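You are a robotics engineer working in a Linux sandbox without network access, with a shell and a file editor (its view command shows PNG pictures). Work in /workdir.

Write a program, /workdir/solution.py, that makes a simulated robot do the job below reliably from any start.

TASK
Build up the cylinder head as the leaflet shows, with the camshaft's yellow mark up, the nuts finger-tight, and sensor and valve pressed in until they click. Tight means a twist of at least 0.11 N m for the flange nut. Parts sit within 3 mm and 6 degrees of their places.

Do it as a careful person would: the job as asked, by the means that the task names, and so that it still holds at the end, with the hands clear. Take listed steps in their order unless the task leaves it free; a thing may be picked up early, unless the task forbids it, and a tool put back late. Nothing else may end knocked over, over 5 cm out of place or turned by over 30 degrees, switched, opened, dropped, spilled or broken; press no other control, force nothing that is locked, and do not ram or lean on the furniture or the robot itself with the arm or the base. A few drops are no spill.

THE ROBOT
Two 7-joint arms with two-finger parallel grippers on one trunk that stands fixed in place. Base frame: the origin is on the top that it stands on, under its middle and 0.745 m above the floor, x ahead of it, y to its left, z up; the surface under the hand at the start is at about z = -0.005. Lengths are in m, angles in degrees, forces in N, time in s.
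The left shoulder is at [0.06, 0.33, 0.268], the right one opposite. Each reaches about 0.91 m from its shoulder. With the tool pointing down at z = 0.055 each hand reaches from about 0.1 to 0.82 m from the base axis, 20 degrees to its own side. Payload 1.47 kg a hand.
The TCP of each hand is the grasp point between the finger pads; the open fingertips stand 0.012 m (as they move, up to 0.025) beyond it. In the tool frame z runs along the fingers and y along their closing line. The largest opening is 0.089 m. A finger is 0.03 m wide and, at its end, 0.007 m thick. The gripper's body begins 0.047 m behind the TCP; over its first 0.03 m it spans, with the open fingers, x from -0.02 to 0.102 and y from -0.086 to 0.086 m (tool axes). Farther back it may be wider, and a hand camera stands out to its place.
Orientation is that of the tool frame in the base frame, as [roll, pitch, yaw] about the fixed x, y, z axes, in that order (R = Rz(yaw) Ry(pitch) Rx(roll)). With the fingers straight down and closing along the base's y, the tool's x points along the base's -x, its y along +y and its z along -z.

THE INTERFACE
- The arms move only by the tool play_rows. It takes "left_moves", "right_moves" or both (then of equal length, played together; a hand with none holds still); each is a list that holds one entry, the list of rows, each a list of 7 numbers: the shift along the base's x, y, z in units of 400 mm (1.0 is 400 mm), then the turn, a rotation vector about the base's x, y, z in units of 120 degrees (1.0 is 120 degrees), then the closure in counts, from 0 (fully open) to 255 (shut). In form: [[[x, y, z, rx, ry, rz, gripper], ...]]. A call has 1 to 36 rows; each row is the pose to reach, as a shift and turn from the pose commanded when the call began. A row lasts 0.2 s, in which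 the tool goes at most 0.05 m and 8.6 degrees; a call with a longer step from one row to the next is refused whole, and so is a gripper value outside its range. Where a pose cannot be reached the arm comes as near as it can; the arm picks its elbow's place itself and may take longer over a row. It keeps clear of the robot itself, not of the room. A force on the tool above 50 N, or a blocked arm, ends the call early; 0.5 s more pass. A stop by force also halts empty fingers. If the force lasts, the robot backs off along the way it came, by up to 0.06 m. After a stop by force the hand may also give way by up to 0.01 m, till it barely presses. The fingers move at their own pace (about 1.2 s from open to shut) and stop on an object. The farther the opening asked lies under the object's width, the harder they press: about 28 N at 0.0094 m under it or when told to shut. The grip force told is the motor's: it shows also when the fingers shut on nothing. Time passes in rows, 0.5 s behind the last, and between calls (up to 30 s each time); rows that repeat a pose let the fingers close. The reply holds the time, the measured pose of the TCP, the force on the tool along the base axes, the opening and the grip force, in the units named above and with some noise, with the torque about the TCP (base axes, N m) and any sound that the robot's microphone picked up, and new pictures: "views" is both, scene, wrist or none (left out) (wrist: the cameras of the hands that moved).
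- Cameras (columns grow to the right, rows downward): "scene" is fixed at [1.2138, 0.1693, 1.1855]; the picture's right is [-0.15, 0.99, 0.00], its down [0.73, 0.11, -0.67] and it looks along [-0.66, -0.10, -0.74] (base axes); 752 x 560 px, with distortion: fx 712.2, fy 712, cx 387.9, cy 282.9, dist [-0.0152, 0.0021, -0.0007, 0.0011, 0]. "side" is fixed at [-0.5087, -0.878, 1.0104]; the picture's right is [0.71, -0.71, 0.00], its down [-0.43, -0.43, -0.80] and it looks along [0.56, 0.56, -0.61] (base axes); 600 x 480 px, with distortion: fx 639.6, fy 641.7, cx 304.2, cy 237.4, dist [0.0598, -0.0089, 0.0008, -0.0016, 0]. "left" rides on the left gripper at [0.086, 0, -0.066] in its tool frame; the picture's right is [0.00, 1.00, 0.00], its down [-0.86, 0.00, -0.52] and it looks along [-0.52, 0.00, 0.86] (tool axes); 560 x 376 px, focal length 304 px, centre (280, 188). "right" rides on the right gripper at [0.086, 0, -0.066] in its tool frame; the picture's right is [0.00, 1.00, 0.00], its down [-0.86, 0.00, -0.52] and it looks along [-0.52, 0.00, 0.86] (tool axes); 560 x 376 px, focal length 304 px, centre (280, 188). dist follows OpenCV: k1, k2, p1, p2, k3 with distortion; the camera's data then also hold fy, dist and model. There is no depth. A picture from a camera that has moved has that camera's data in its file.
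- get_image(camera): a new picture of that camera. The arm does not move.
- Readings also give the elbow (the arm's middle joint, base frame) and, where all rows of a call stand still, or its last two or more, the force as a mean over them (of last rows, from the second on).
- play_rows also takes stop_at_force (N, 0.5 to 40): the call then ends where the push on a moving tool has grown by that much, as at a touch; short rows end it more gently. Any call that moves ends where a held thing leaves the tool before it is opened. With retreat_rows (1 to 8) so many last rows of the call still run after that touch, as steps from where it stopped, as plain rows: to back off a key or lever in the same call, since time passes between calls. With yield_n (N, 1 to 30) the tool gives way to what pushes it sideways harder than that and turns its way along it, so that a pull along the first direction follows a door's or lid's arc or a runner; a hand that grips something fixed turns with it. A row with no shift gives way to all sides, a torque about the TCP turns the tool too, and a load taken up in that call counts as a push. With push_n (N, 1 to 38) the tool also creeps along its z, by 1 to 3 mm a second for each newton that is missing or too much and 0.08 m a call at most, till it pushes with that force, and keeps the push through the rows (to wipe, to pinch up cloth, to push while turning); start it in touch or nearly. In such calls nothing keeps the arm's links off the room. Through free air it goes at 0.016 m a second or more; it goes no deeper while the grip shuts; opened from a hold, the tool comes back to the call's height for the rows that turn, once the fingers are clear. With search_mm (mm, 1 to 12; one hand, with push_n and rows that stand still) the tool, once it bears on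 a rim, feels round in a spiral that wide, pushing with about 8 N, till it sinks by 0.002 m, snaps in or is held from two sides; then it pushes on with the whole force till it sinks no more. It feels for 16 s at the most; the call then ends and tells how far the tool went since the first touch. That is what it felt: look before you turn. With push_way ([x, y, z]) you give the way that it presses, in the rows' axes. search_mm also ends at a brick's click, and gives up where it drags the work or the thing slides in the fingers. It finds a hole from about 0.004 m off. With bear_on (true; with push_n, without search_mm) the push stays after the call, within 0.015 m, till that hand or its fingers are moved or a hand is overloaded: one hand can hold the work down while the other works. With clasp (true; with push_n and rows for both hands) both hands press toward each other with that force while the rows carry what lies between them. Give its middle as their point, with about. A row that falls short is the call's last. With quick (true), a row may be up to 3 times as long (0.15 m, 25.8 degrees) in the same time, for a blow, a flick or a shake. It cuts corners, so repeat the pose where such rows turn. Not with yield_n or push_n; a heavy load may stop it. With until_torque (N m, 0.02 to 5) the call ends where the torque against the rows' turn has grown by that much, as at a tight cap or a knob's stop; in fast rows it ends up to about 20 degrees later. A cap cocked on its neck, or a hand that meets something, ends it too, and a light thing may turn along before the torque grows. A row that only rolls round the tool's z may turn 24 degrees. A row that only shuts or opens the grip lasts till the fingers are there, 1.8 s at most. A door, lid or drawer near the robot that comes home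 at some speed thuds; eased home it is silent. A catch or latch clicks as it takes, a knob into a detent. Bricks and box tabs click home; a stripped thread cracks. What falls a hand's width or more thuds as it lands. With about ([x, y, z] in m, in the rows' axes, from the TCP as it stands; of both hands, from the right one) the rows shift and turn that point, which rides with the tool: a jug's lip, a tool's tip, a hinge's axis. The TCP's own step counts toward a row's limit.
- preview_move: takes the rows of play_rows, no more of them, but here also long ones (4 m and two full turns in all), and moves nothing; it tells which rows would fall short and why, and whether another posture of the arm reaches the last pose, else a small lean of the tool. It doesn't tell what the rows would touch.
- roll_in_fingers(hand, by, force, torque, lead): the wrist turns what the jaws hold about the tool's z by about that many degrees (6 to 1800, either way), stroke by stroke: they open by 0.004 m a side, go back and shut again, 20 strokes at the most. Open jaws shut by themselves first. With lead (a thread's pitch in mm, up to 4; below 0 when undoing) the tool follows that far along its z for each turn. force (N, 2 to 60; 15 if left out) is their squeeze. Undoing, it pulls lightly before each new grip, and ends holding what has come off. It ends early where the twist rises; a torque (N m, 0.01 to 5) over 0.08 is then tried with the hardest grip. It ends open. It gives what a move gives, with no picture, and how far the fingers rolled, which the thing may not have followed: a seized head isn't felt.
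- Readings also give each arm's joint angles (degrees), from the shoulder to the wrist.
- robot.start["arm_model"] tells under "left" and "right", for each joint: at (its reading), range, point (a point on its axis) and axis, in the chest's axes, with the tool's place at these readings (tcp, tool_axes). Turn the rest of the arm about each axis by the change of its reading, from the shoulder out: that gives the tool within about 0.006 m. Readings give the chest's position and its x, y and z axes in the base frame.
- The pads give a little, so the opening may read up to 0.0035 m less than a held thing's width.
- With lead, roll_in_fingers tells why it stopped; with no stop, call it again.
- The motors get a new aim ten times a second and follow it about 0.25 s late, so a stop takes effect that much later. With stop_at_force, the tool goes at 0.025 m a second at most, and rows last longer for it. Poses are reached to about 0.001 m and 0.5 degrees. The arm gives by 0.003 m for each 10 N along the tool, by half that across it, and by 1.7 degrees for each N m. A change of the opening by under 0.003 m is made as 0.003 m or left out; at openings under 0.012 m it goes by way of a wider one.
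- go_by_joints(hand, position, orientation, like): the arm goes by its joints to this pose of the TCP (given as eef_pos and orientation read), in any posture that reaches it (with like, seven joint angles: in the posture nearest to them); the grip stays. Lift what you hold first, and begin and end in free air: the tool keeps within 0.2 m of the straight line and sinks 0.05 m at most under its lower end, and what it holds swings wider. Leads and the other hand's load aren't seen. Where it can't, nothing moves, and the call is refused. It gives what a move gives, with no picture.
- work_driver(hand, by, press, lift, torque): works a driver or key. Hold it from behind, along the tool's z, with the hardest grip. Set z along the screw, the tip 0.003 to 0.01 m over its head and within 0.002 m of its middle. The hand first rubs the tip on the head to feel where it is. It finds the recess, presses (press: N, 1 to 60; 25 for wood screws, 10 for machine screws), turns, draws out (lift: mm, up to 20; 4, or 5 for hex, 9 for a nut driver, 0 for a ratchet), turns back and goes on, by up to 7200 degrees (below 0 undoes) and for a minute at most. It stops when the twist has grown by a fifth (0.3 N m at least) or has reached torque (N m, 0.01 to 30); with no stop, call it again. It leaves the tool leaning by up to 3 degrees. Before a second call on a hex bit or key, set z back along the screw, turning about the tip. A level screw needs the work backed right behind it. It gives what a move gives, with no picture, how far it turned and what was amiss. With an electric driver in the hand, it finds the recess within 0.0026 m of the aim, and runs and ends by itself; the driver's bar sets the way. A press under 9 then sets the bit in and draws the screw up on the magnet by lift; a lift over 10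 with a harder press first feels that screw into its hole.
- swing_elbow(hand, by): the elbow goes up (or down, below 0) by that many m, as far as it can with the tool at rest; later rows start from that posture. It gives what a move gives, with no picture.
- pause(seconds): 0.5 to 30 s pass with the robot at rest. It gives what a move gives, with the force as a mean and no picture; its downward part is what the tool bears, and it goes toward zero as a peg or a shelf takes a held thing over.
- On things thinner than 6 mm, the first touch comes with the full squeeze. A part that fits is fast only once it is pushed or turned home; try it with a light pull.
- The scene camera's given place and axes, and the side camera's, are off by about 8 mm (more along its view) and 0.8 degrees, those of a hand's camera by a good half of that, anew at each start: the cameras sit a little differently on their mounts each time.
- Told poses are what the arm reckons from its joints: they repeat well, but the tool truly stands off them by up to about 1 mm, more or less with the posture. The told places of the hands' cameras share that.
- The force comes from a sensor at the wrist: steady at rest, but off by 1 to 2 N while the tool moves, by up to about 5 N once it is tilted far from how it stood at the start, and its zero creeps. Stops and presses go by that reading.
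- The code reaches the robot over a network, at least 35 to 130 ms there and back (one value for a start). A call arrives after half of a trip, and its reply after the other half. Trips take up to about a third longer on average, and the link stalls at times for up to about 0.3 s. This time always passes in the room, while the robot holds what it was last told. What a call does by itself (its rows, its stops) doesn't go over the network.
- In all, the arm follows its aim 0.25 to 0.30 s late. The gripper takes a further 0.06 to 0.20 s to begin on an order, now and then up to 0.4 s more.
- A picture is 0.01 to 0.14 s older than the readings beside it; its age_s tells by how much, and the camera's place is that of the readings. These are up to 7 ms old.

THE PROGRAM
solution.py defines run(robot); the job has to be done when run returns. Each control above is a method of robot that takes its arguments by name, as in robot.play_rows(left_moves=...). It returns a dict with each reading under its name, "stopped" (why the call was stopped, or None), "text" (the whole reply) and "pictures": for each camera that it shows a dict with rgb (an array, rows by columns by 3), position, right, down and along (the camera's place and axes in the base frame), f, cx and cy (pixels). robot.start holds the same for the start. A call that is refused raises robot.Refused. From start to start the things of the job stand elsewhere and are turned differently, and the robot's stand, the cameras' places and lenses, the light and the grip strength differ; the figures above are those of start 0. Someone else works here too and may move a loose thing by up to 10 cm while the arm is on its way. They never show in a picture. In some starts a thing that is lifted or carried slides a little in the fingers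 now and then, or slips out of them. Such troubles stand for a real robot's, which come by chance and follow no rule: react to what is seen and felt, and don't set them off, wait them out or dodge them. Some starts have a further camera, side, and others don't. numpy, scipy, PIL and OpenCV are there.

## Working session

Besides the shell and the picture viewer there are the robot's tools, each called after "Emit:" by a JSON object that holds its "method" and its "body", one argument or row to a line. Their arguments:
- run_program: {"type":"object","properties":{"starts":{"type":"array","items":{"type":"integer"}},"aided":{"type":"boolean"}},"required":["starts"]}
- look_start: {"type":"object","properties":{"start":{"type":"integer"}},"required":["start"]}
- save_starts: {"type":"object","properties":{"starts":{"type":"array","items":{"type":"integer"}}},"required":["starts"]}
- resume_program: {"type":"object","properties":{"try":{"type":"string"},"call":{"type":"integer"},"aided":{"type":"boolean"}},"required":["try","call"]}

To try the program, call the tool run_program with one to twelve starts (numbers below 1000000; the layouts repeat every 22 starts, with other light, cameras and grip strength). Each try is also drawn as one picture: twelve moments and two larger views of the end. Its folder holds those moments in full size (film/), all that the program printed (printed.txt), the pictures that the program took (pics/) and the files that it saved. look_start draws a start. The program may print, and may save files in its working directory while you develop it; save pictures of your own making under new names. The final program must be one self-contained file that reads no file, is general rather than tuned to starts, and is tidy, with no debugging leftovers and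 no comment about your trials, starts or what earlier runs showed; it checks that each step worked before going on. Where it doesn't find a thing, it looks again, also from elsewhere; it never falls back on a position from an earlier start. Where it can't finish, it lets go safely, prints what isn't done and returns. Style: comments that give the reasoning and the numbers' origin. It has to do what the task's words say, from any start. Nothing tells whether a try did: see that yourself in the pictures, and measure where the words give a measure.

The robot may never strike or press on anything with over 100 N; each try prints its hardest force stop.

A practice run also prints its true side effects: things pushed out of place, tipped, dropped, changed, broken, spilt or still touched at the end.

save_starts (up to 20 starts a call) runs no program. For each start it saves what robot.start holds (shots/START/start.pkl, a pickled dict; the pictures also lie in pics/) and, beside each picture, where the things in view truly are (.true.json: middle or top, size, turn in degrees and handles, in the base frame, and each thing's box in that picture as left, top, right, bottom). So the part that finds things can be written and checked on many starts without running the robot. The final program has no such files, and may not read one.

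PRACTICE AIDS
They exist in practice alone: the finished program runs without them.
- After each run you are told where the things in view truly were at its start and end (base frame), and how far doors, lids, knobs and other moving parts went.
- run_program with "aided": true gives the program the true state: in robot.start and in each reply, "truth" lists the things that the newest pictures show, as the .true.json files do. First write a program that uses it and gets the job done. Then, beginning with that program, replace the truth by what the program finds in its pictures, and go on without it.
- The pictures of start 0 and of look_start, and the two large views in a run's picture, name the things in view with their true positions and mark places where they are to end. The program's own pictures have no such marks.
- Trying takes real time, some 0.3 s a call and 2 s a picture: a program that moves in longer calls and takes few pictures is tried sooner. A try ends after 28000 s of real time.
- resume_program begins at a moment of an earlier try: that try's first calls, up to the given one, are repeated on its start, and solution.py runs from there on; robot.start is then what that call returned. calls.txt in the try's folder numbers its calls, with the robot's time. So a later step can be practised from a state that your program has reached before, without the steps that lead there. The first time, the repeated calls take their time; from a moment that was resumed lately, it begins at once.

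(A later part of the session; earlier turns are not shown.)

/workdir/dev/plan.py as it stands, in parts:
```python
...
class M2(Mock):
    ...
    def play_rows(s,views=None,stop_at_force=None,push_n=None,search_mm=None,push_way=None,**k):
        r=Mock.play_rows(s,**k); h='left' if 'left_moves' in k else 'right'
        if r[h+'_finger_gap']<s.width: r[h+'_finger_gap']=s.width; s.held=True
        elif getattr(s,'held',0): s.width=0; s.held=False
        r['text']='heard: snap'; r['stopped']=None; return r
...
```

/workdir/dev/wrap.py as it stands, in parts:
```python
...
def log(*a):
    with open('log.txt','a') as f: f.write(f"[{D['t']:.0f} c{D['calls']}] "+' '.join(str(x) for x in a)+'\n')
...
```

Emit:
{"method": "run_program", "body": {
  "starts": [22,23,24,25,26,27,28,29,32,33,37,38],
  "aided": true
}}

```text
start 22: the program ran to its end; ended at 3289 s after 1594 calls; force stops 0; side effects: none; picture: runs/037_start22/film.png
truly, at the start (base frame, m): exhaust tappet middle [0.234, 0.34, 0.008], turned -69.0 degrees; inlet tappet middle [0.353, 0.438, 0.008], turned -10.0 degrees; inlet tappet middle [0.509, 0.204, 0.008], turned 87.0 degrees; exhaust tappet middle [0.29, 0.315, 0.008], turned 175.0 degrees; exhaust tappet middle [0.259, 0.554, 0.008], turned -17.0 degrees; inlet tappet middle [0.538, 0.354, 0.008], turned 62.0 degrees; inlet tappet middle [0.244, 0.267, 0.008], turned 120.0 degrees; exhaust tappet middle [0.243, 0.401, 0.008], turned -116.0 degrees; camshaft middle [0.108, 0.014, 0.034], turned -96.0 degrees; bearing cap middle [0.505, -0.094, 0.008], turned 160.0 degrees; bearing cap middle [0.176, -0.196, 0.008], turned 164.0 degrees; bearing cap middle [0.241, -0.265, 0.008], turned -153.0 degrees; flange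 nut middle [0.439, -0.03, 0.001], turned -34.0 degrees; flange nut middle [0.352, -0.483, 0.001], turned -48.0 degrees; flange nut middle [0.17, -0.403, 0.001], turned 45.0 degrees; flange nut middle [0.299, -0.314, 0.001], turned -20.0 degrees
truly, at the end (base frame, m): exhaust tappet middle [0.309, 0.026, 0.106], turned 78.0 degrees; inlet tappet middle [0.303, -0.105, 0.106], turned 17.0 degrees; inlet tappet middle [0.31, 0.061, 0.106], turned -36.0 degrees; exhaust tappet middle [0.306, -0.034, 0.106], turned -111.0 degrees; exhaust tappet middle [0.302, -0.141, 0.106], turned -4.0 degrees; inlet tappet middle [0.312, 0.097, 0.106], turned -136.0 degrees; inlet tappet middle [0.305, -0.069, 0.106], turned -122.0 degrees; exhaust tappet middle [0.314, 0.133, 0.106], turned -73.0 degrees; camshaft middle [0.308, 0.005, 0.135], turned -93.0 degrees; bearing cap middle [0.301, -0.171, 0.149], turned 87.0 degrees; bearing cap middle [0.315, 0.163, 0.149], turned -92.0 degrees; bearing cap middle [0.308, -0.004, 0.149], turned 88.0 degrees; flange nut middle [0.284, -0.003, 0.168], turned 130.0 degrees; flange nut middle [0.339, 0.162, 0.172], turned -73.0 degrees; flange nut middle [0.276, -0.17, 0.172], turned 152.0 degrees; flange nut middle [0.332, -0.005, 0.172], turned -73.0 degrees

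start 23: the program ran to its end; ended at 2999 s after 1757 calls; force stops 0; side effects: none; picture: runs/037_start23/film.png
truly, at the start (base frame, m): exhaust tappet middle [0.526, -0.007, 0.005], turned -27.0 degrees; inlet tappet middle [0.388, 0.398, 0.005], turned -88.0 degrees; inlet tappet middle [0.637, 0.174, 0.005], turned 163.0 degrees; exhaust tappet middle [0.401, 0.553, 0.005], turned -21.0 degrees; exhaust tappet middle [0.585, 0.325, 0.005], turned 105.0 degrees; inlet tappet middle [0.356, 0.615, 0.005], turned 144.0 degrees; inlet tappet middle [0.271, 0.369, 0.005], turned -42.0 degrees; exhaust tappet middle [0.393, 0.501, 0.005], turned 104.0 degrees; camshaft middle [0.14, 0.092, 0.012], turned -94.0 degrees; bearing cap middle [0.24, -0.167, 0.005], turned -109.0 degrees; bearing cap middle [0.156, -0.225, 0.005], turned -153.0 degrees; bearing cap middle [0.379, -0.223, 0.005], turned -160.0 degrees; flange nut middle [0.263, -0.382, -0.002], turned -67.0 degrees; flange nut middle [0.398, -0.32, -0.002], turned 157.0 degrees; flange nut middle [0.023, -0.231, -0.002], turned 62.0 degrees; flange nut middle [0.26, 0.104, -0.002], turned -41.0 degrees
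truly, at the end (base frame, m): exhaust tappet middle [0.377, 0.097, 0.103], turned -171.0 degrees; inlet tappet middle [0.366, 0.003, 0.103], turned -125.0 degrees; inlet tappet middle [0.384, 0.168, 0.103], turned 66.0 degrees; exhaust tappet middle [0.358, -0.069, 0.103], turned -60.0 degrees; exhaust tappet middle [0.389, 0.203, 0.103], turned -147.0 degrees; inlet tappet middle [0.362, -0.033, 0.103], turned 108.0 degrees; inlet tappet middle [0.38, 0.132, 0.103], turned -139.0 degrees; exhaust tappet middle [0.37, 0.037, 0.103], turned 53.0 degrees; camshaft middle [0.374, 0.075, 0.132], turned -96.0 degrees; bearing cap middle [0.392, 0.233, 0.146], turned -97.0 degrees; bearing cap middle [0.354, -0.099, 0.146], turned -96.0 degrees; bearing cap middle [0.373, 0.067, 0.146], turned -97.0 degrees; flange nut middle [0.379, -0.102, 0.169], turned -17.0 degrees; flange nut middle [0.416, 0.23, 0.169], turned 163.0 degrees; flange nut middle [0.331, -0.096, 0.169], turned -137.0 degrees; flange nut middle [0.349, 0.07, 0.165], turned 142.0 degrees

start 24: the program ran to its end; ended at 3166 s after 1519 calls; force stops 0; side effects: vg solenoid on the floor; picture: runs/037_start24/film.png
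truly, at the start (base frame, m): exhaust tappet middle [0.287, 0.274, 0.005], turned -43.0 degrees; inlet tappet middle [0.543, 0.318, 0.005], turned 33.0 degrees; inlet tappet middle [0.417, 0.49, 0.005], turned -31.0 degrees; exhaust tappet middle [0.316, 0.093, 0.005], turned 89.0 degrees; exhaust tappet middle [0.34, 0.585, 0.005], turned 145.0 degrees; inlet tappet middle [0.311, 0.344, 0.005], turned -153.0 degrees; inlet tappet middle [0.102, 0.505, 0.005], turned -49.0 degrees; exhaust tappet middle [0.542, 0.48, 0.005], turned 169.0 degrees; camshaft middle [0.136, -0.015, 0.013], turned 79.0 degrees; bearing cap middle [0.396, -0.235, 0.005], turned 101.0 degrees; bearing cap middle [0.366, -0.122, 0.005], turned -63.0 degrees; bearing cap middle [0.424, -0.341, 0.005], turned -107.0 degrees; flange nut middle [0.261, -0.275, -0.002], turned -96.0 degrees; flange nut middle [0.229, -0.028, -0.002], turned 108.0 degrees; flange nut middle [0.563, -0.02, -0.002], turned 127.0 degrees; flange nut middle [0.179, -0.047, -0.002], turned -70.0 degrees
truly, at the end (base frame, m): exhaust tappet middle [0.408, 0.071, 0.103], turned -164.0 degrees; inlet tappet middle [0.408, 0.166, 0.103], turned -11.0 degrees; inlet tappet middle [0.409, 0.0, 0.103], turned -105.0 degrees; exhaust tappet middle [0.408, 0.238, 0.103], turned 180.0 degrees; exhaust tappet middle [0.409, -0.036, 0.103], turned -124.0 degrees; inlet tappet middle [0.408, 0.037, 0.103], turned -34.0 degrees; inlet tappet middle [0.408, 0.202, 0.103], turned 132.0 degrees; exhaust tappet middle [0.408, 0.131, 0.103], turned 150.0 degrees; camshaft middle [0.408, 0.11, 0.133], turned -90.0 degrees; bearing cap middle [0.408, 0.268, 0.146], turned 90.0 degrees; bearing cap middle [0.409, -0.066, 0.146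], turned -90.0 degrees; bearing cap middle [0.408, 0.101, 0.146], turned 90.0 degrees; flange nut middle [0.385, -0.066, 0.169], turned -71.0 degrees; flange nut middle [0.384, 0.268, 0.169], turned -71.0 degrees; flange nut middle [0.433, -0.066, 0.169], turned 7.0 degrees; flange nut middle [0.432, 0.268, 0.169], turned -10.0 degrees

start 25: the program ran to its end; ended at 952 s after 835 calls; force stops 0; side effects: none; picture: runs/037_start25/film.png
truly, at the start (base frame, m): exhaust tappet middle [0.332, 0.46, 0.008], turned 111.0 degrees; inlet tappet middle [0.434, 0.089, 0.008], turned 177.0 degrees; inlet tappet middle [0.55, 0.368, 0.008], turned -46.0 degrees; exhaust tappet middle [0.147, 0.163, 0.008], turned 32.0 degrees; exhaust tappet middle [0.567, 0.236, 0.008], turned -116.0 degrees; inlet tappet middle [0.509, 0.16, 0.008], turned 80.0 degrees; inlet tappet middle [0.073, 0.246, 0.008], turned 109.0 degrees; exhaust tappet middle [0.354, 0.389, 0.008], turned -59.0 degrees; camshaft middle [0.242, 0.055, 0.034], turned -94.0 degrees; bearing cap middle [0.362, -0.311, 0.008], turned 71.0 degrees; bearing cap middle [0.334, -0.462, 0.008], turned -12.0 degrees; bearing cap middle [0.155, -0.259, 0.008], turned 62.0 degrees; flange nut middle [0.085, -0.155, 0.001], turned 10.0 degrees; flange nut middle [0.237, -0.424, 0.001], turned -54.0 degrees; flange nut middle [0.231, -0.231, 0.001], turned 177.0 degrees; flange nut middle [0.302, -0.253, 0.001], turned -108.0 degrees
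truly, at the end (base frame, m): exhaust tappet middle [0.332, 0.46, 0.008], turned 111.0 degrees; inlet tappet middle [0.342, -0.03, 0.106], turned 84.0 degrees; inlet tappet middle [0.58, 0.494, 0.008], turned -70.0 degrees; exhaust tappet middle [0.147, 0.163, 0.008], turned 32.0 degrees; exhaust tappet middle [0.567, 0.236, 0.008], turned -116.0 degrees; inlet tappet middle [0.341, -0.066, 0.106], turned 3.0 degrees; inlet tappet middle [0.072, 0.246, 0.008], turned 109.0 degrees; exhaust tappet middle [0.354, 0.389, 0.008], turned -59.0 degrees; camshaft middle [0.242, 0.055, 0.034], turned -94.0 degrees; bearing cap middle [0.362, -0.311, 0.008], turned 71.0 degrees; bearing cap middle [0.334, -0.462, 0.008], turned -12.0 degrees; bearing cap middle [0.155, -0.259, 0.008], turned 62.0 degrees; flange nut middle [0.085, -0.155, 0.001], turned 10.0 degrees; flange nut middle [0.237, -0.424, 0.001], turned -54.0 degrees; flange nut middle [0.231, -0.231, 0.001], turned 177.0 degrees; flange nut middle [0.302, -0.253, 0.001], turned -108.0 degrees

start 26: the program ran to its end; ended at 2529 s after 1264 calls; force stops 0; side effects: none; picture: runs/037_start26/film.png
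truly, at the start (base frame, m): exhaust tappet middle [0.443, 0.486, 0.01], turned -101.0 degrees; inlet tappet middle [0.281, 0.142, 0.01], turned 2.0 degrees; inlet tappet middle [0.184, 0.388, 0.01], turned -166.0 degrees; exhaust tappet middle [0.342, 0.438, 0.01], turned -62.0 degrees; exhaust tappet middle [0.26, 0.47, 0.01], turned -146.0 degrees; inlet tappet middle [0.551, 0.205, 0.01], turned -151.0 degrees; inlet tappet middle [0.51, 0.304, 0.01], turned -61.0 degrees; exhaust tappet middle [0.387, 0.387, 0.01], turned 160.0 degrees; camshaft middle [0.205, 0.082, 0.037], turned -90.0 degrees; bearing cap middle [0.512, 0.055, 0.01], turned 11.0 degrees; bearing cap middle [0.353, -0.18, 0.01], turned -16.0 degrees; bearing cap middle [0.231, -0.355, 0.01], turned -74.0 degrees; flange nut middle [0.338, -0.367, 0.003], turned 109.0 degrees; flange nut middle [0.156, -0.161, 0.003], turned -81.0 degrees; flange nut middle [0.433, -0.214, 0.003], turned 35.0 degrees; flange nut middle [0.498, -0.213, 0.003], turned 160.0 degrees
truly, at the end (base frame, m): exhaust tappet middle [0.388, 0.116, 0.108], turned -131.0 degrees; inlet tappet middle [0.387, 0.021, 0.108], turned 106.0 degrees; inlet tappet middle [0.388, 0.187, 0.108], turned -68.0 degrees; exhaust tappet middle [0.387, 0.056, 0.108], turned -93.0 degrees; exhaust tappet middle [0.386, -0.051, 0.108], turned 16.0 degrees; inlet tappet middle [0.386, -0.015, 0.108], turned 13.0 degrees; inlet tappet middle [0.389, 0.151, 0.108], turned 102.0 degrees; exhaust tappet middle [0.307, 0.831, 0.01], turned -155.0 degrees; camshaft middle [0.388, 0.094, 0.138], turned -91.0 degrees; bearing cap middle [0.385, -0.082, 0.151], turned 89.0 degrees; bearing cap middle [0.388, 0.086, 0.151], turned -91.0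 degrees; bearing cap middle [0.39, 0.253, 0.151], turned -91.0 degrees; flange nut middle [0.366, 0.253, 0.174], turned 49.0 degrees; flange nut middle [0.414, 0.252, 0.175], turned 159.0 degrees; flange nut middle [0.363, 0.086, 0.17], turned 132.0 degrees; flange nut middle [0.409, -0.082, 0.174], turned -131.0 degrees

start 27: the program ran to its end; ended at 2747 s after 1589 calls; force stops 0; side effects: none; picture: runs/037_start27/film.png
truly, at the start (base frame, m): exhaust tappet middle [0.515, 0.429, 0.007], turned -71.0 degrees; inlet tappet middle [0.402, 0.6, 0.007], turned 8.0 degrees; inlet tappet middle [0.538, 0.064, 0.007], turned 19.0 degrees; exhaust tappet middle [0.275, 0.33, 0.007], turned 112.0 degrees; exhaust tappet middle [0.219, 0.378, 0.007], turned -161.0 degrees; inlet tappet middle [0.307, 0.471, 0.007], turned -100.0 degrees; inlet tappet middle [0.313, 0.275, 0.007], turned -111.0 degrees; exhaust tappet middle [0.394, 0.539, 0.007], turned -175.0 degrees; camshaft middle [0.145, -0.028, 0.019], turned -82.0 degrees; bearing cap middle [0.213, -0.42, 0.008], turned 77.0 degrees; bearing cap middle [0.318, -0.398, 0.008], turned 25.0 degrees; bearing cap middle [0.409, -0.424, 0.008], turned -89.0 degrees; flange nut middle [0.482, -0.021, 0.0], turned -170.0 degrees; flange nut middle [0.333, -0.186, 0.0], turned -10.0 degrees; flange nut middle [0.421, -0.175, 0.0], turned -104.0 degrees; flange nut middle [0.23, -0.22, 0.0], turned 24.0 degrees
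truly, at the end (base frame, m): exhaust tappet middle [0.368, 0.023, 0.105], turned -31.0 degrees; inlet tappet middle [0.375, 0.117, 0.105], turned 176.0 degrees; inlet tappet middle [0.366, -0.012, 0.105], turned 43.0 degrees; exhaust tappet middle [0.36, -0.085, 0.105], turned 62.0 degrees; exhaust tappet middle [0.381, 0.189, 0.105], turned -95.0 degrees; inlet tappet middle [0.363, -0.048, 0.105], turned -89.0 degrees; inlet tappet middle [0.378, 0.153, 0.105], turned -112.0 degrees; exhaust tappet middle [0.372, 0.082, 0.105], turned 163.0 degrees; camshaft middle [0.371, 0.06, 0.135], turned -94.0 degrees; bearing cap middle [0.357, -0.114, 0.148], turned -94.0 degrees; bearing cap middle [0.383, 0.219, 0.148], turned -94.0 degrees; bearing cap middle [0.37, 0.053, 0.148], turned 86.0 degrees; flange nut middle [0.394, 0.051, 0.172], turned -75.0 degrees; flange nut middle [0.334, -0.112, 0.175], turned -34.0 degrees; flange nut middle [0.359, 0.221, 0.172], turned -15.0 degrees; flange nut middle [0.346, 0.054, 0.167], turned 8.0 degrees

start 28: the program ran to its end; ended at 3096 s after 1422 calls; force stops 0; side effects: none; picture: runs/037_start28/film.png
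truly, at the start (base frame, m): exhaust tappet middle [0.157, -0.023, 0.013], turned 134.0 degrees; inlet tappet middle [0.229, 0.257, 0.013], turned -126.0 degrees; inlet tappet middle [0.543, 0.153, 0.013], turned -64.0 degrees; exhaust tappet middle [0.165, 0.12, 0.013], turned -149.0 degrees; exhaust tappet middle [0.252, 0.176, 0.013], turned 33.0 degrees; inlet tappet middle [0.303, 0.425, 0.013], turned -139.0 degrees; inlet tappet middle [0.465, 0.402, 0.013], turned 91.0 degrees; exhaust tappet middle [0.356, 0.183, 0.013], turned -139.0 degrees; camshaft middle [0.238, -0.05, 0.039], turned -88.0 degrees; bearing cap middle [0.552, -0.018, 0.013], turned -37.0 degrees; bearing cap middle [0.152, -0.423, 0.013], turned 55.0 degrees; bearing cap middle [0.392, -0.351, 0.013], turned -102.0 degrees; flange nut middle [0.179, -0.309, 0.006], turned 6.0 degrees; flange nut middle [0.353, -0.441, 0.006], turned -175.0 degrees; flange nut middle [0.152, -0.195, 0.006], turned 36.0 degrees; flange nut middle [0.268, -0.405, 0.006], turned 6.0 degrees
truly, at the end (base frame, m): exhaust tappet middle [0.394, -0.189, 0.111], turned -164.0 degrees; inlet tappet middle [0.385, 0.049, 0.111], turned 116.0 degrees; inlet tappet middle [0.386, 0.013, 0.111], turned -16.0 degrees; exhaust tappet middle [0.389, -0.082, 0.111], turned 153.0 degrees; exhaust tappet middle [0.383, 0.085, 0.111], turned 50.0 degrees; inlet tappet middle [0.391, -0.117, 0.111], turned 43.0 degrees; inlet tappet middle [0.393, -0.153, 0.111], turned -41.0 degrees; exhaust tappet middle [0.388, -0.022, 0.111], turned -104.0 degrees; camshaft middle [0.388, -0.044, 0.14], turned -88.0 degrees; bearing cap middle [0.395, -0.219, 0.153], turned 92.0 degrees; bearing cap middle [0.382, 0.114,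 0.153], turned 93.0 degrees; bearing cap middle [0.389, -0.052, 0.153], turned 92.0 degrees; flange nut middle [0.371, -0.22, 0.177], turned 52.0 degrees; flange nut middle [0.358, 0.114, 0.177], turned -8.0 degrees; flange nut middle [0.365, -0.053, 0.173], turned 33.0 degrees; flange nut middle [0.419, -0.218, 0.177], turned 132.0 degrees

start 29: the program ran to its end; ended at 3092 s after 1447 calls; force stops 0; side effects: none; picture: runs/037_start29/film.png
truly, at the start (base frame, m): exhaust tappet middle [0.331, 0.164, 0.007], turned -78.0 degrees; inlet tappet middle [0.56, 0.316, 0.007], turned -39.0 degrees; inlet tappet middle [0.242, 0.366, 0.007], turned 150.0 degrees; exhaust tappet middle [0.498, 0.169, 0.007], turned -121.0 degrees; exhaust tappet middle [0.301, 0.414, 0.007], turned 25.0 degrees; inlet tappet middle [0.493, 0.035, 0.007], turned -15.0 degrees; inlet tappet middle [0.126, 0.216, 0.007], turned 61.0 degrees; exhaust tappet middle [0.548, 0.182, 0.007], turned 10.0 degrees; camshaft middle [0.232, -0.029, 0.034], turned -93.0 degrees; bearing cap middle [0.52, -0.036, 0.007], turned -69.0 degrees; bearing cap middle [0.45, -0.292, 0.007], turned -163.0 degrees; bearing cap middle [0.485, -0.554, 0.007], turned -3.0 degrees; flange nut middle [0.317, -0.293, 0.0], turned -20.0 degrees; flange nut middle [0.286, -0.341, 0.0], turned -161.0 degrees; flange nut middle [0.394, -0.481, 0.0], turned 143.0 degrees; flange nut middle [0.388, -0.297, 0.0], turned 119.0 degrees
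truly, at the end (base frame, m): exhaust tappet middle [0.368, 0.074, 0.105], turned 10.0 degrees; inlet tappet middle [0.372, 0.002, 0.105], turned 19.0 degrees; inlet tappet middle [0.38, -0.163, 0.105], turned 107.0 degrees; exhaust tappet middle [0.376, -0.092, 0.105], turned 106.0 degrees; exhaust tappet middle [0.374, -0.033, 0.105], turned 32.0 degrees; inlet tappet middle [0.378, -0.128, 0.105], turned -116.0 degrees; inlet tappet middle [0.37, 0.039, 0.105], turned 4.0 degrees; exhaust tappet middle [0.382, -0.199, 0.105], turned 83.0 degrees; camshaft middle [0.374, -0.054, 0.134], turned -87.0 degrees; bearing cap middle [0.383, -0.229, 0.148], turned -87.0 degrees; bearing cap middle [0.375, -0.062, 0.148], turned 93.0 degrees; bearing cap middle [0.367, 0.104, 0.148], turned -87.0 degrees; flange nut middle [0.343, 0.103, 0.171], turned -7.0 degrees; flange nut middle [0.399, -0.061, 0.171], turned -22.0 degrees; flange nut middle [0.407, -0.228, 0.171], turned -98.0 degrees; flange nut middle [0.391, 0.105, 0.171], turned 8.0 degrees

start 32: the program ran to its end; ended at 2498 s after 1200 calls; force stops 0; side effects: vg nut3 on the floor; picture: runs/037_start32/film.png
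truly, at the start (base frame, m): exhaust tappet middle [0.295, 0.627, 0.007], turned -23.0 degrees; inlet tappet middle [0.342, 0.419, 0.007], turned -39.0 degrees; inlet tappet middle [0.498, 0.227, 0.007], turned -167.0 degrees; exhaust tappet middle [0.606, 0.192, 0.007], turned -35.0 degrees; exhaust tappet middle [0.654, 0.469, 0.007], turned 23.0 degrees; inlet tappet middle [0.394, 0.629, 0.007], turned -144.0 degrees; inlet tappet middle [0.199, 0.534, 0.007], turned -77.0 degrees; exhaust tappet middle [0.542, 0.545, 0.007], turned -64.0 degrees; camshaft middle [0.211, 0.176, 0.014], turned -101.0 degrees; bearing cap middle [0.284, -0.292, 0.007], turned -111.0 degrees; bearing cap middle [0.541, 0.136, 0.007], turned -59.0 degrees; bearing cap middle [0.383, -0.082, 0.007], turned 170.0 degrees; flange nut middle [0.314, -0.161, 0.0], turned 149.0 degrees; flange nut middle [0.305, -0.05, 0.0], turned -174.0 degrees; flange nut middle [0.536, 0.031, 0.0], turned -3.0 degrees; flange nut middle [0.121, -0.024, 0.0], turned -173.0 degrees
truly, at the end (base frame, m): exhaust tappet middle [0.384, 0.036, 0.105], turned -59.0 degrees; inlet tappet middle [0.392, 0.108, 0.105], turned 137.0 degrees; inlet tappet middle [0.409, 0.273, 0.105], turned -83.0 degrees; exhaust tappet middle [0.402, 0.202, 0.105], turned 3.0 degrees; exhaust tappet middle [0.413, 0.309, 0.105], turned 17.0 degrees; inlet tappet middle [0.388, 0.072, 0.105], turned -167.0 degrees; inlet tappet middle [0.406, 0.238, 0.105], turned 98.0 degrees; exhaust tappet middle [0.395, 0.143, 0.105], turned 109.0 degrees; camshaft middle [0.4, 0.181, 0.134], turned -96.0 degrees; bearing cap middle [0.381, 0.006, 0.148], turned -96.0 degrees; bearing cap middle [0.399, 0.173, 0.148], turned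 -96.0 degrees; bearing cap middle [0.417, 0.339, 0.148], turned -96.0 degrees; flange nut middle [0.375, 0.175, 0.167], turned 31.0 degrees; flange nut middle [0.393, 0.341, 0.171], turned 58.0 degrees; flange nut middle [1.456, 0.304, -0.738], turned 7.0 degrees; flange nut middle [0.441, 0.336, 0.171], turned -17.0 degrees

start 33: the program ran to its end; ended at 3050 s after 1525 calls; force stops 0; side effects: none; picture: runs/037_start33/film.png
truly, at the start (base frame, m): exhaust tappet middle [0.566, 0.224, 0.011], turned 1.0 degrees; inlet tappet middle [0.216, 0.263, 0.011], turned 71.0 degrees; inlet tappet middle [0.326, 0.264, 0.011], turned 24.0 degrees; exhaust tappet middle [0.562, 0.016, 0.011], turned -19.0 degrees; exhaust tappet middle [0.452, 0.341, 0.011], turned -43.0 degrees; inlet tappet middle [0.531, 0.087, 0.011], turned 14.0 degrees; inlet tappet middle [0.347, 0.082, 0.011], turned -104.0 degrees; exhaust tappet middle [0.268, 0.051, 0.011], turned 107.0 degrees; camshaft middle [0.158, 0.041, 0.018], turned -80.0 degrees; bearing cap middle [0.453, -0.539, 0.011], turned -3.0 degrees; bearing cap middle [0.102, -0.239, 0.011], turned -132.0 degrees; bearing cap middle [0.204, -0.315, 0.011], turned 97.0 degrees; flange nut middle [0.524, -0.159, 0.004], turned -104.0 degrees; flange nut middle [0.51, -0.349, 0.004], turned 97.0 degrees; flange nut middle [0.348, -0.421, 0.004], turned -141.0 degrees; flange nut middle [0.357, -0.36, 0.004], turned 155.0 degrees
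truly, at the end (base frame, m): exhaust tappet middle [0.403, -0.112, 0.109], turned -98.0 degrees; inlet tappet middle [0.398, -0.08, 0.12], turned 164.0 degrees; inlet tappet middle [0.35, 0.32, 0.011], turned -144.0 degrees; exhaust tappet middle [0.41, -0.171, 0.109], turned 169.0 degrees; exhaust tappet middle [0.39, -0.006, 0.109], turned -170.0 degrees; inlet tappet middle [0.418, -0.241, 0.109], turned -173.0 degrees; inlet tappet middle [0.414, -0.206, 0.109], turned -82.0 degrees; exhaust tappet middle [0.423, -0.277, 0.109], turned 85.0 degrees; camshaft middle [0.543, 0.175, 0.018], turned -59.0 degrees; bearing cap middle [0.407, -0.141, 0.152], turned -83.0 degrees; bearing cap middle [0.386, 0.024, 0.152], turned 97.0 degrees; bearing cap middle [0.426, -0.307, 0.152], turned 97.0 degrees; flange nut middle [0.403, -0.31, 0.175], turned 116.0 degrees; flange nut middle [0.45, -0.304, 0.175], turned -123.0 degrees; flange nut middle [0.383, -0.144, 0.171], turned -40.0 degrees; flange nut middle [0.41, 0.027, 0.175], turned 116.0 degrees

start 37: the program ran to its end; ended at 1753 s after 989 calls; force stops 0; side effects: none; picture: runs/037_start37/film.png
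truly, at the start (base frame, m): exhaust tappet middle [0.543, 0.182, 0.009], turned -12.0 degrees; inlet tappet middle [0.3, 0.17, 0.009], turned 160.0 degrees; inlet tappet middle [0.448, 0.138, 0.009], turned -141.0 degrees; exhaust tappet middle [0.204, 0.43, 0.009], turned 71.0 degrees; exhaust tappet middle [0.176, 0.282, 0.009], turned 168.0 degrees; inlet tappet middle [0.256, 0.321, 0.009], turned -115.0 degrees; inlet tappet middle [0.552, 0.367, 0.009], turned -77.0 degrees; exhaust tappet middle [0.234, 0.212, 0.009], turned -154.0 degrees; camshaft middle [0.135, -0.069, 0.016], turned -76.0 degrees; bearing cap middle [0.151, -0.383, 0.009], turned -123.0 degrees; bearing cap middle [0.33, -0.524, 0.009], turned -137.0 degrees; bearing cap middle [0.407, -0.296, 0.009], turned -138.0 degrees; flange nut middle [0.418, -0.355, 0.002], turned 4.0 degrees; flange nut middle [0.333, -0.27, 0.002], turned -64.0 degrees; flange nut middle [0.243, -0.435, 0.002], turned 13.0 degrees; flange nut middle [0.375, -0.422, 0.002], turned -161.0 degrees
truly, at the end (base frame, m): exhaust tappet middle [0.359, -0.097, 0.107], turned 35.0 degrees; inlet tappet middle [0.36, -0.131, 0.107], turned -46.0 degrees; inlet tappet middle [0.357, -0.001, 0.107], turned 101.0 degrees; exhaust tappet middle [0.358, -0.036, 0.107], turned -139.0 degrees; exhaust tappet middle [0.356, 0.071, 0.107], turned -161.0 degrees; inlet tappet middle [0.36, -0.167, 0.107], turned 50.0 degrees; inlet tappet middle [0.357, 0.035, 0.107], turned -91.0 degrees; exhaust tappet middle [0.361, -0.203, 0.107], turned -62.0 degrees; camshaft middle [0.358, -0.058, 0.136], turned -89.0 degrees; bearing cap middle [0.15, -0.384, 0.009], turned -123.0 degrees; bearing cap middle [0.356, 0.101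, 0.149], turned 91.0 degrees; bearing cap middle [0.358, -0.067, 0.149], turned -89.0 degrees; flange nut middle [0.418, -0.355, 0.002], turned 4.0 degrees; flange nut middle [0.333, -0.27, 0.002], turned -64.0 degrees; flange nut middle [0.243, -0.435, 0.002], turned 13.0 degrees; flange nut middle [0.375, -0.422, 0.002], turned -161.0 degrees

start 38: the program ran to its end; ended at 3285 s after 1621 calls; force stops 0; side effects: none; picture: runs/037_start38/film.png
truly, at the start (base frame, m): exhaust tappet middle [0.502, 0.338, 0.004], turned -133.0 degrees; inlet tappet middle [0.558, 0.417, 0.004], turned 29.0 degrees; inlet tappet middle [0.39, 0.393, 0.004], turned 172.0 degrees; exhaust tappet middle [0.329, 0.529, 0.004], turned -3.0 degrees; exhaust tappet middle [0.212, 0.345, 0.004], turned 169.0 degrees; inlet tappet middle [0.284, 0.357, 0.004], turned -83.0 degrees; inlet tappet middle [0.408, 0.564, 0.004], turned -75.0 degrees; exhaust tappet middle [0.309, 0.415, 0.004], turned 163.0 degrees; camshaft middle [0.26, -0.088, 0.011], turned 174.0 degrees; bearing cap middle [0.112, 0.093, 0.004], turned 92.0 degrees; bearing cap middle [0.353, -0.18, 0.004], turned 78.0 degrees; bearing cap middle [0.083, -0.251, 0.004], turned -81.0 degrees; flange nut middle [0.207, -0.133, -0.003], turned -138.0 degrees; flange nut middle [0.347, -0.295, -0.003], turned 160.0 degrees; flange nut middle [0.457, -0.2, -0.003], turned 133.0 degrees; flange nut middle [0.403, -0.273, -0.003], turned 42.0 degrees
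truly, at the end (base frame, m): exhaust tappet middle [0.384, 0.177, 0.102], turned -158.0 degrees; inlet tappet middle [0.375, 0.082, 0.102], turned -6.0 degrees; inlet tappet middle [0.386, 0.212, 0.102], turned -132.0 degrees; exhaust tappet middle [0.378, 0.117, 0.102], turned 67.0 degrees; exhaust tappet middle [0.393, 0.284, 0.102], turned -31.0 degrees; inlet tappet middle [0.389, 0.248, 0.102], turned 47.0 degrees; inlet tappet middle [0.372, 0.047, 0.102], turned -110.0 degrees; exhaust tappet middle [0.369, 0.011, 0.102], turned 7.0 degrees; camshaft middle [0.381, 0.156, 0.131], turned -95.0 degrees; bearing cap middle [0.395, 0.314, 0.144], turned 85.0 degrees; bearing cap middle [0.381, 0.147, 0.144], turned 85.0 degrees; bearing cap middle [0.083, -0.251, 0.004], turned -81.0 degrees; flange nut middle [0.371, 0.316, 0.168], turned 14.0 degrees; flange nut middle [0.405, 0.145, 0.168], turned 164.0 degrees; flange nut middle [0.342, -0.017, 0.168], turned 100.0 degrees; flange nut middle [0.419, 0.311, 0.168], turned -75.0 degrees
```

```bash
cd /workdir; cat > dev/scan.sh <<'E'
#!/bin/sh
r=$1; shift
for s in "$@"; do echo "== $s"; grep 'PRINT\|INJECT\|CRASH\|WATCH\|Error\|heard: sn' runs/${r}_start$s/log.txt | sed 's/ c[0-9]*\]/]/; s/PRINT //; s/Setback: //; s/play_rows.*heard/heard/' | grep -v 'injected drop' | cut -c1-110 | awk '{t=$1; $1=""; if($0==p){n++} else {if(n)printf " (x%d)",n+1; printf "%s%s%s", (NR>1?"\n":""), t,$0; n=0}; p=$0} END{print ""}'; done
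E
chmod +x dev/scan.sh; dev/scan.sh 037 22 23 24 25 26 27 28 29 32 33 37 38
```

```text
== 22
[503] INJECT way exhaust tappet [291.3, 316.9, 77.9]
[1071] the camshaft has shifted in the fingers.
[1077] the place to lay the part down is not free.
[1945] the flange nut slipped out of the fingers.
[2154] no flange nut can be gripped. (x6)
[2154] GAVE UP flange nut
[2287] heard: snap
[2326] the sensor slipped out of the fingers.
[2583] no sensor was found. (x5)
[3274] GAVE UP sensor
[3283] tilts [0, 0, 0, 0, 0, 0, 0, 0, 0, 0, 0, 0, 0, 0, 0, 0]
== 23
[430] the exhaust tappet slipped out of the fingers.
[531] INJECT hover exhaust tappet [376.7, 96.9, 198.4]
[917] INJECT hover exhaust tappet [388.4, 203.2, 199.3]
[1268] no exhaust tappet was found.
[1576] there is no clear way.
[1603] the arm cannot go straight there.
[1644] there is no clear way. (x2)
[1681] GAVE UP exhaust tappet
[2791] heard: snap
[2833] the sensor slipped out of the fingers.
[2943] the sensor lies otherwise than it seemed.
[2983] heard: snap
[2994] tilts [0, 0, 0, 0, 0, 0, 0, 0, 0, 0, 0, 0, 0, 0, 0, 0]
== 24
[651] INJECT way bearing cap [401.0, -234.9, 76.5]
[967] INJECT lift flange nut [563.5, -19.3, 38.2]
[1872] the fingers did not meet the flange nut as expected.
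[2023] the flange nut did not stay where it was laid.
[2323] heard: snap
[2354] the sensor slipped out of the fingers.
[2523] no sensor was found. (x5)
[3153] GAVE UP sensor
[3160] tilts [0, 0, 0, 0, 0, 0, 0, 0, 0, 0, 0, 0, 0, 0, 0, 0]
== 25
[254] the inlet tappet slipped out of the fingers. (x2)
[470] there is no clear way. (x2)
[506] the arm cannot go straight there.
[524] there is no clear way. (x2)
[556] GAVE UP inlet tappet
[582] there is no clear way. (x2)
[620] the arm cannot go straight there.
[644] there is no clear way. (x2)
[683] the arm cannot go straight there.
[683] GAVE UP inlet tappet
[686] the arm cannot go straight there. (x6)
[692] GAVE UP exhaust tappet
[694] the arm cannot go straight there. (x6)
[700] GAVE UP exhaust tappet
[701] the arm cannot go straight there. (x6)
[708] GAVE UP exhaust tappet
[709] the arm cannot go straight there. (x6)
[715] GAVE UP exhaust tappet
[717] the arm cannot go straight there. (x6)
[726] GAVE UP camshaft
[728] the arm cannot go straight there. (x6)
[737] GAVE UP bearing cap
[738] the arm cannot go straight there. (x6)
[747] GAVE UP bearing cap
[748] the arm cannot go straight there. (x6)
[757] GAVE UP bearing cap
[758] the arm cannot go straight there. (x6)
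[765] GAVE UP flange nut
[767] the arm cannot go straight there. (x6)
[773] GAVE UP flange nut
[775] the arm cannot go straight there. (x6)
[781] GAVE UP flange nut
[782] the arm cannot go straight there. (x6)
[788] GAVE UP flange nut
[790] the arm cannot go straight there. (x6)
[796] GAVE UP flange nut
[798] the arm cannot go straight there. (x6)
[804] GAVE UP flange nut
[808] the arm cannot go straight there. (x6)
[824] GAVE UP valve
[936] heard: snap
[946] tilts [0, 0, 0, 0, 0, 0, 0, 0, 0, 0, 0, 0, 0, 0, 0, 0]
== 26
[356] the inlet tappet slipped out of the fingers.
[626] the exhaust tappet slipped out of the fingers.
[934] no exhaust tappet can be gripped. (x5)
[934] GAVE UP exhaust tappet
[997] the camshaft has shifted in the fingers.
[1002] the place to lay the part down is not free.
[1739] INJECT way flange nut [155.7, -162.6, 58.1]
[2312] heard: snap
[2371] INJECT way sensor [280.2, 367.7, 71.2]
[2511] heard: snap
[2520] tilts [0, 0, 0, 0, 0, 0, 0, 0, 0, 0, 0, 0, 0, 0, 0, 0]
== 27
[198] INJECT way inlet tappet [405.9, 602.5, 76.3]
[333] INJECT way inlet tappet [340.4, 258.2, 159.2]
[574] INJECT lift exhaust tappet [394.4, 537.7, 47.5]
[789] INJECT way exhaust tappet [398.3, 355.5, 99.5]
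[1156] INJECT way bearing cap [272.2, -381.4, 54.4]
[1677] INJECT lift flange nut [154.4, -200.6, 61.9]
[1922] INJECT way flange nut [327.1, -193.6, 116.1]
[2154] INJECT hover flange nut [333.1, -112.6, 241.9]
[2315] there is no clear way. (x5)
[2434] GAVE UP flange nut
[2451] there is no clear way. (x6)
[2547] GAVE UP flange nut
[2610] heard: snap
[2632] the sensor is not where it was seen.
[2732] heard: snap
[2741] tilts [0, 0, 0, 0, 0, 0, 0, 0, 0, 0, 0, 0, 0, 0, 0, 0]
== 28
[385] INJECT way exhaust tappet [394.1, 177.8, 110.0]
[481] INJECT lift exhaust tappet [252.1, 175.9, 53.3]
[1028] the bearing cap slipped out of the fingers.
[1105] INJECT way bearing cap [551.9, -17.1, 74.1]
[1943] INJECT way flange nut [351.5, -439.0, 118.1]
[1995] the flange nut lies otherwise than it seemed.
[2653] the flange nut would not lie as it must.
[2910] the flange nut lies otherwise than it seemed. (x2)
[3085] out of dev time at 18
[3090] tilts [0, 0, 0, 0, 0, 0, 0, 0, 0, 0, 0, 0, 0, 0, 0, 0]
== 29
[307] the inlet tappet slipped out of the fingers. (x2)
[797] the fingers did not meet the exhaust tappet as expected.
[951] INJECT way exhaust tappet [462.9, 229.2, 141.9]
[1087] the exhaust tappet slipped out of the fingers.
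[1274] INJECT way bearing cap [533.1, -5.3, 61.7]
[1443] INJECT way bearing cap [505.8, -83.7, 134.8]
[1754] the flange nut is not where it was seen.
[2041] INJECT way flange nut [399.4, -486.1, 72.3]
[2132] the fingers did not meet the flange nut as expected. (x2)
[2976] the flange nut would not lie as it must.
[3081] out of dev time at 18
[3085] tilts [0, 0, 0, 0, 0, 0, 0, 0, 0, 0, 0, 0, 0, 0, 0, 0]
== 32
[736] INJECT way bearing cap [333.7, -227.1, 109.4]
[928] INJECT lift flange nut [304.9, -53.1, 40.6]
[1001] the flange nut lies otherwise than it seemed.
[1063] the nut did not run down tight.
[1432] INJECT way flange nut [262.9, -86.7, 143.5]
[1645] INJECT way flange nut [554.4, 74.8, 113.6]
[2269] no flange nut can be gripped. (x6)
[2269] GAVE UP flange nut
[2403] heard: snap (x2)
[2491] tilts [0, 0, 0, 0, 0, 0, 0, 0, 0, 0, 0, 0, 0, 0, 92, 0]
== 33
[288] INJECT hover inlet tappet [398.6, -77.2, 184.4]
[380] something is in the way of the hand. (x5)
[615] GAVE UP inlet tappet
[674] something is in the way of the hand.
[719] the inlet tappet slipped out of the fingers.
[762] the inlet tappet lies otherwise than it seemed.
[791] the inlet tappet is not where it was seen.
[1238] something is in the way of the hand. (x2)
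[1300] GAVE UP inlet tappet
[1574] the camshaft did not go in. (x4)
[1794] the place to lay the part down is not free.
[1820] the camshaft slipped out of the fingers.
[1820] GAVE UP camshaft
[1878] the bearing cap did not go in.
[1972] something is in the way of the hand.
[2032] the place to lay the part down is not free.
[3040] out of dev time at 18
[3045] tilts [0, 134, 0, 0, 0, 0, 0, 0, 4, 0, 0, 0, 0, 0, 0, 0]
== 37
[880] INJECT hover bearing cap [358.2, -66.4, 224.0]
[1034] the bearing cap did not go in. (x5)
[1373] GAVE UP bearing cap
[1490] the bearing cap is not where it was seen.
[1519] the arm cannot go straight there. (x5)
[1532] GAVE UP bearing cap
[1533] the arm cannot go straight there. (x6)
[1540] GAVE UP flange nut
[1541] the arm cannot go straight there. (x6)
[1548] GAVE UP flange nut
[1549] the arm cannot go straight there. (x6)
[1556] GAVE UP flange nut
[1557] the arm cannot go straight there. (x6)
[1564] GAVE UP flange nut
[1565] the arm cannot go straight there. (x6)
[1571] GAVE UP flange nut
[1573] the arm cannot go straight there. (x6)
[1580] GAVE UP flange nut
[1607] INJECT way valve [453.2, 10.3, 133.1]
[1648] no valve can be gripped. (x5)
[1648] GAVE UP valve
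[1734] heard: snap
[1744] tilts [0, 0, 0, 0, 0, 0, 0, 0, 0, 0, 0, 0, 0, 0, 0, 0]
== 38
[391] the fingers did not meet the exhaust tappet as expected.
[811] there is no clear way. (x5)
[960] the arm cannot go straight there.
[960] GAVE UP bearing cap
[981] INJECT way flange nut [397.5, -200.9, 166.2]
[1360] INJECT lift flange nut [292.7, -244.9, 58.8]
[2208] the flange nut would not lie as it must.
[2427] INJECT lift valve [295.8, 245.0, 41.0]
[2632] no valve was found. (x5)
[3271] GAVE UP valve
[3271] out of dev time at 19
[3280] tilts [0, 0, 0, 0, 0, 0, 0, 0, 0, 0, 0, 0, 0, 0, 0, 0]
```

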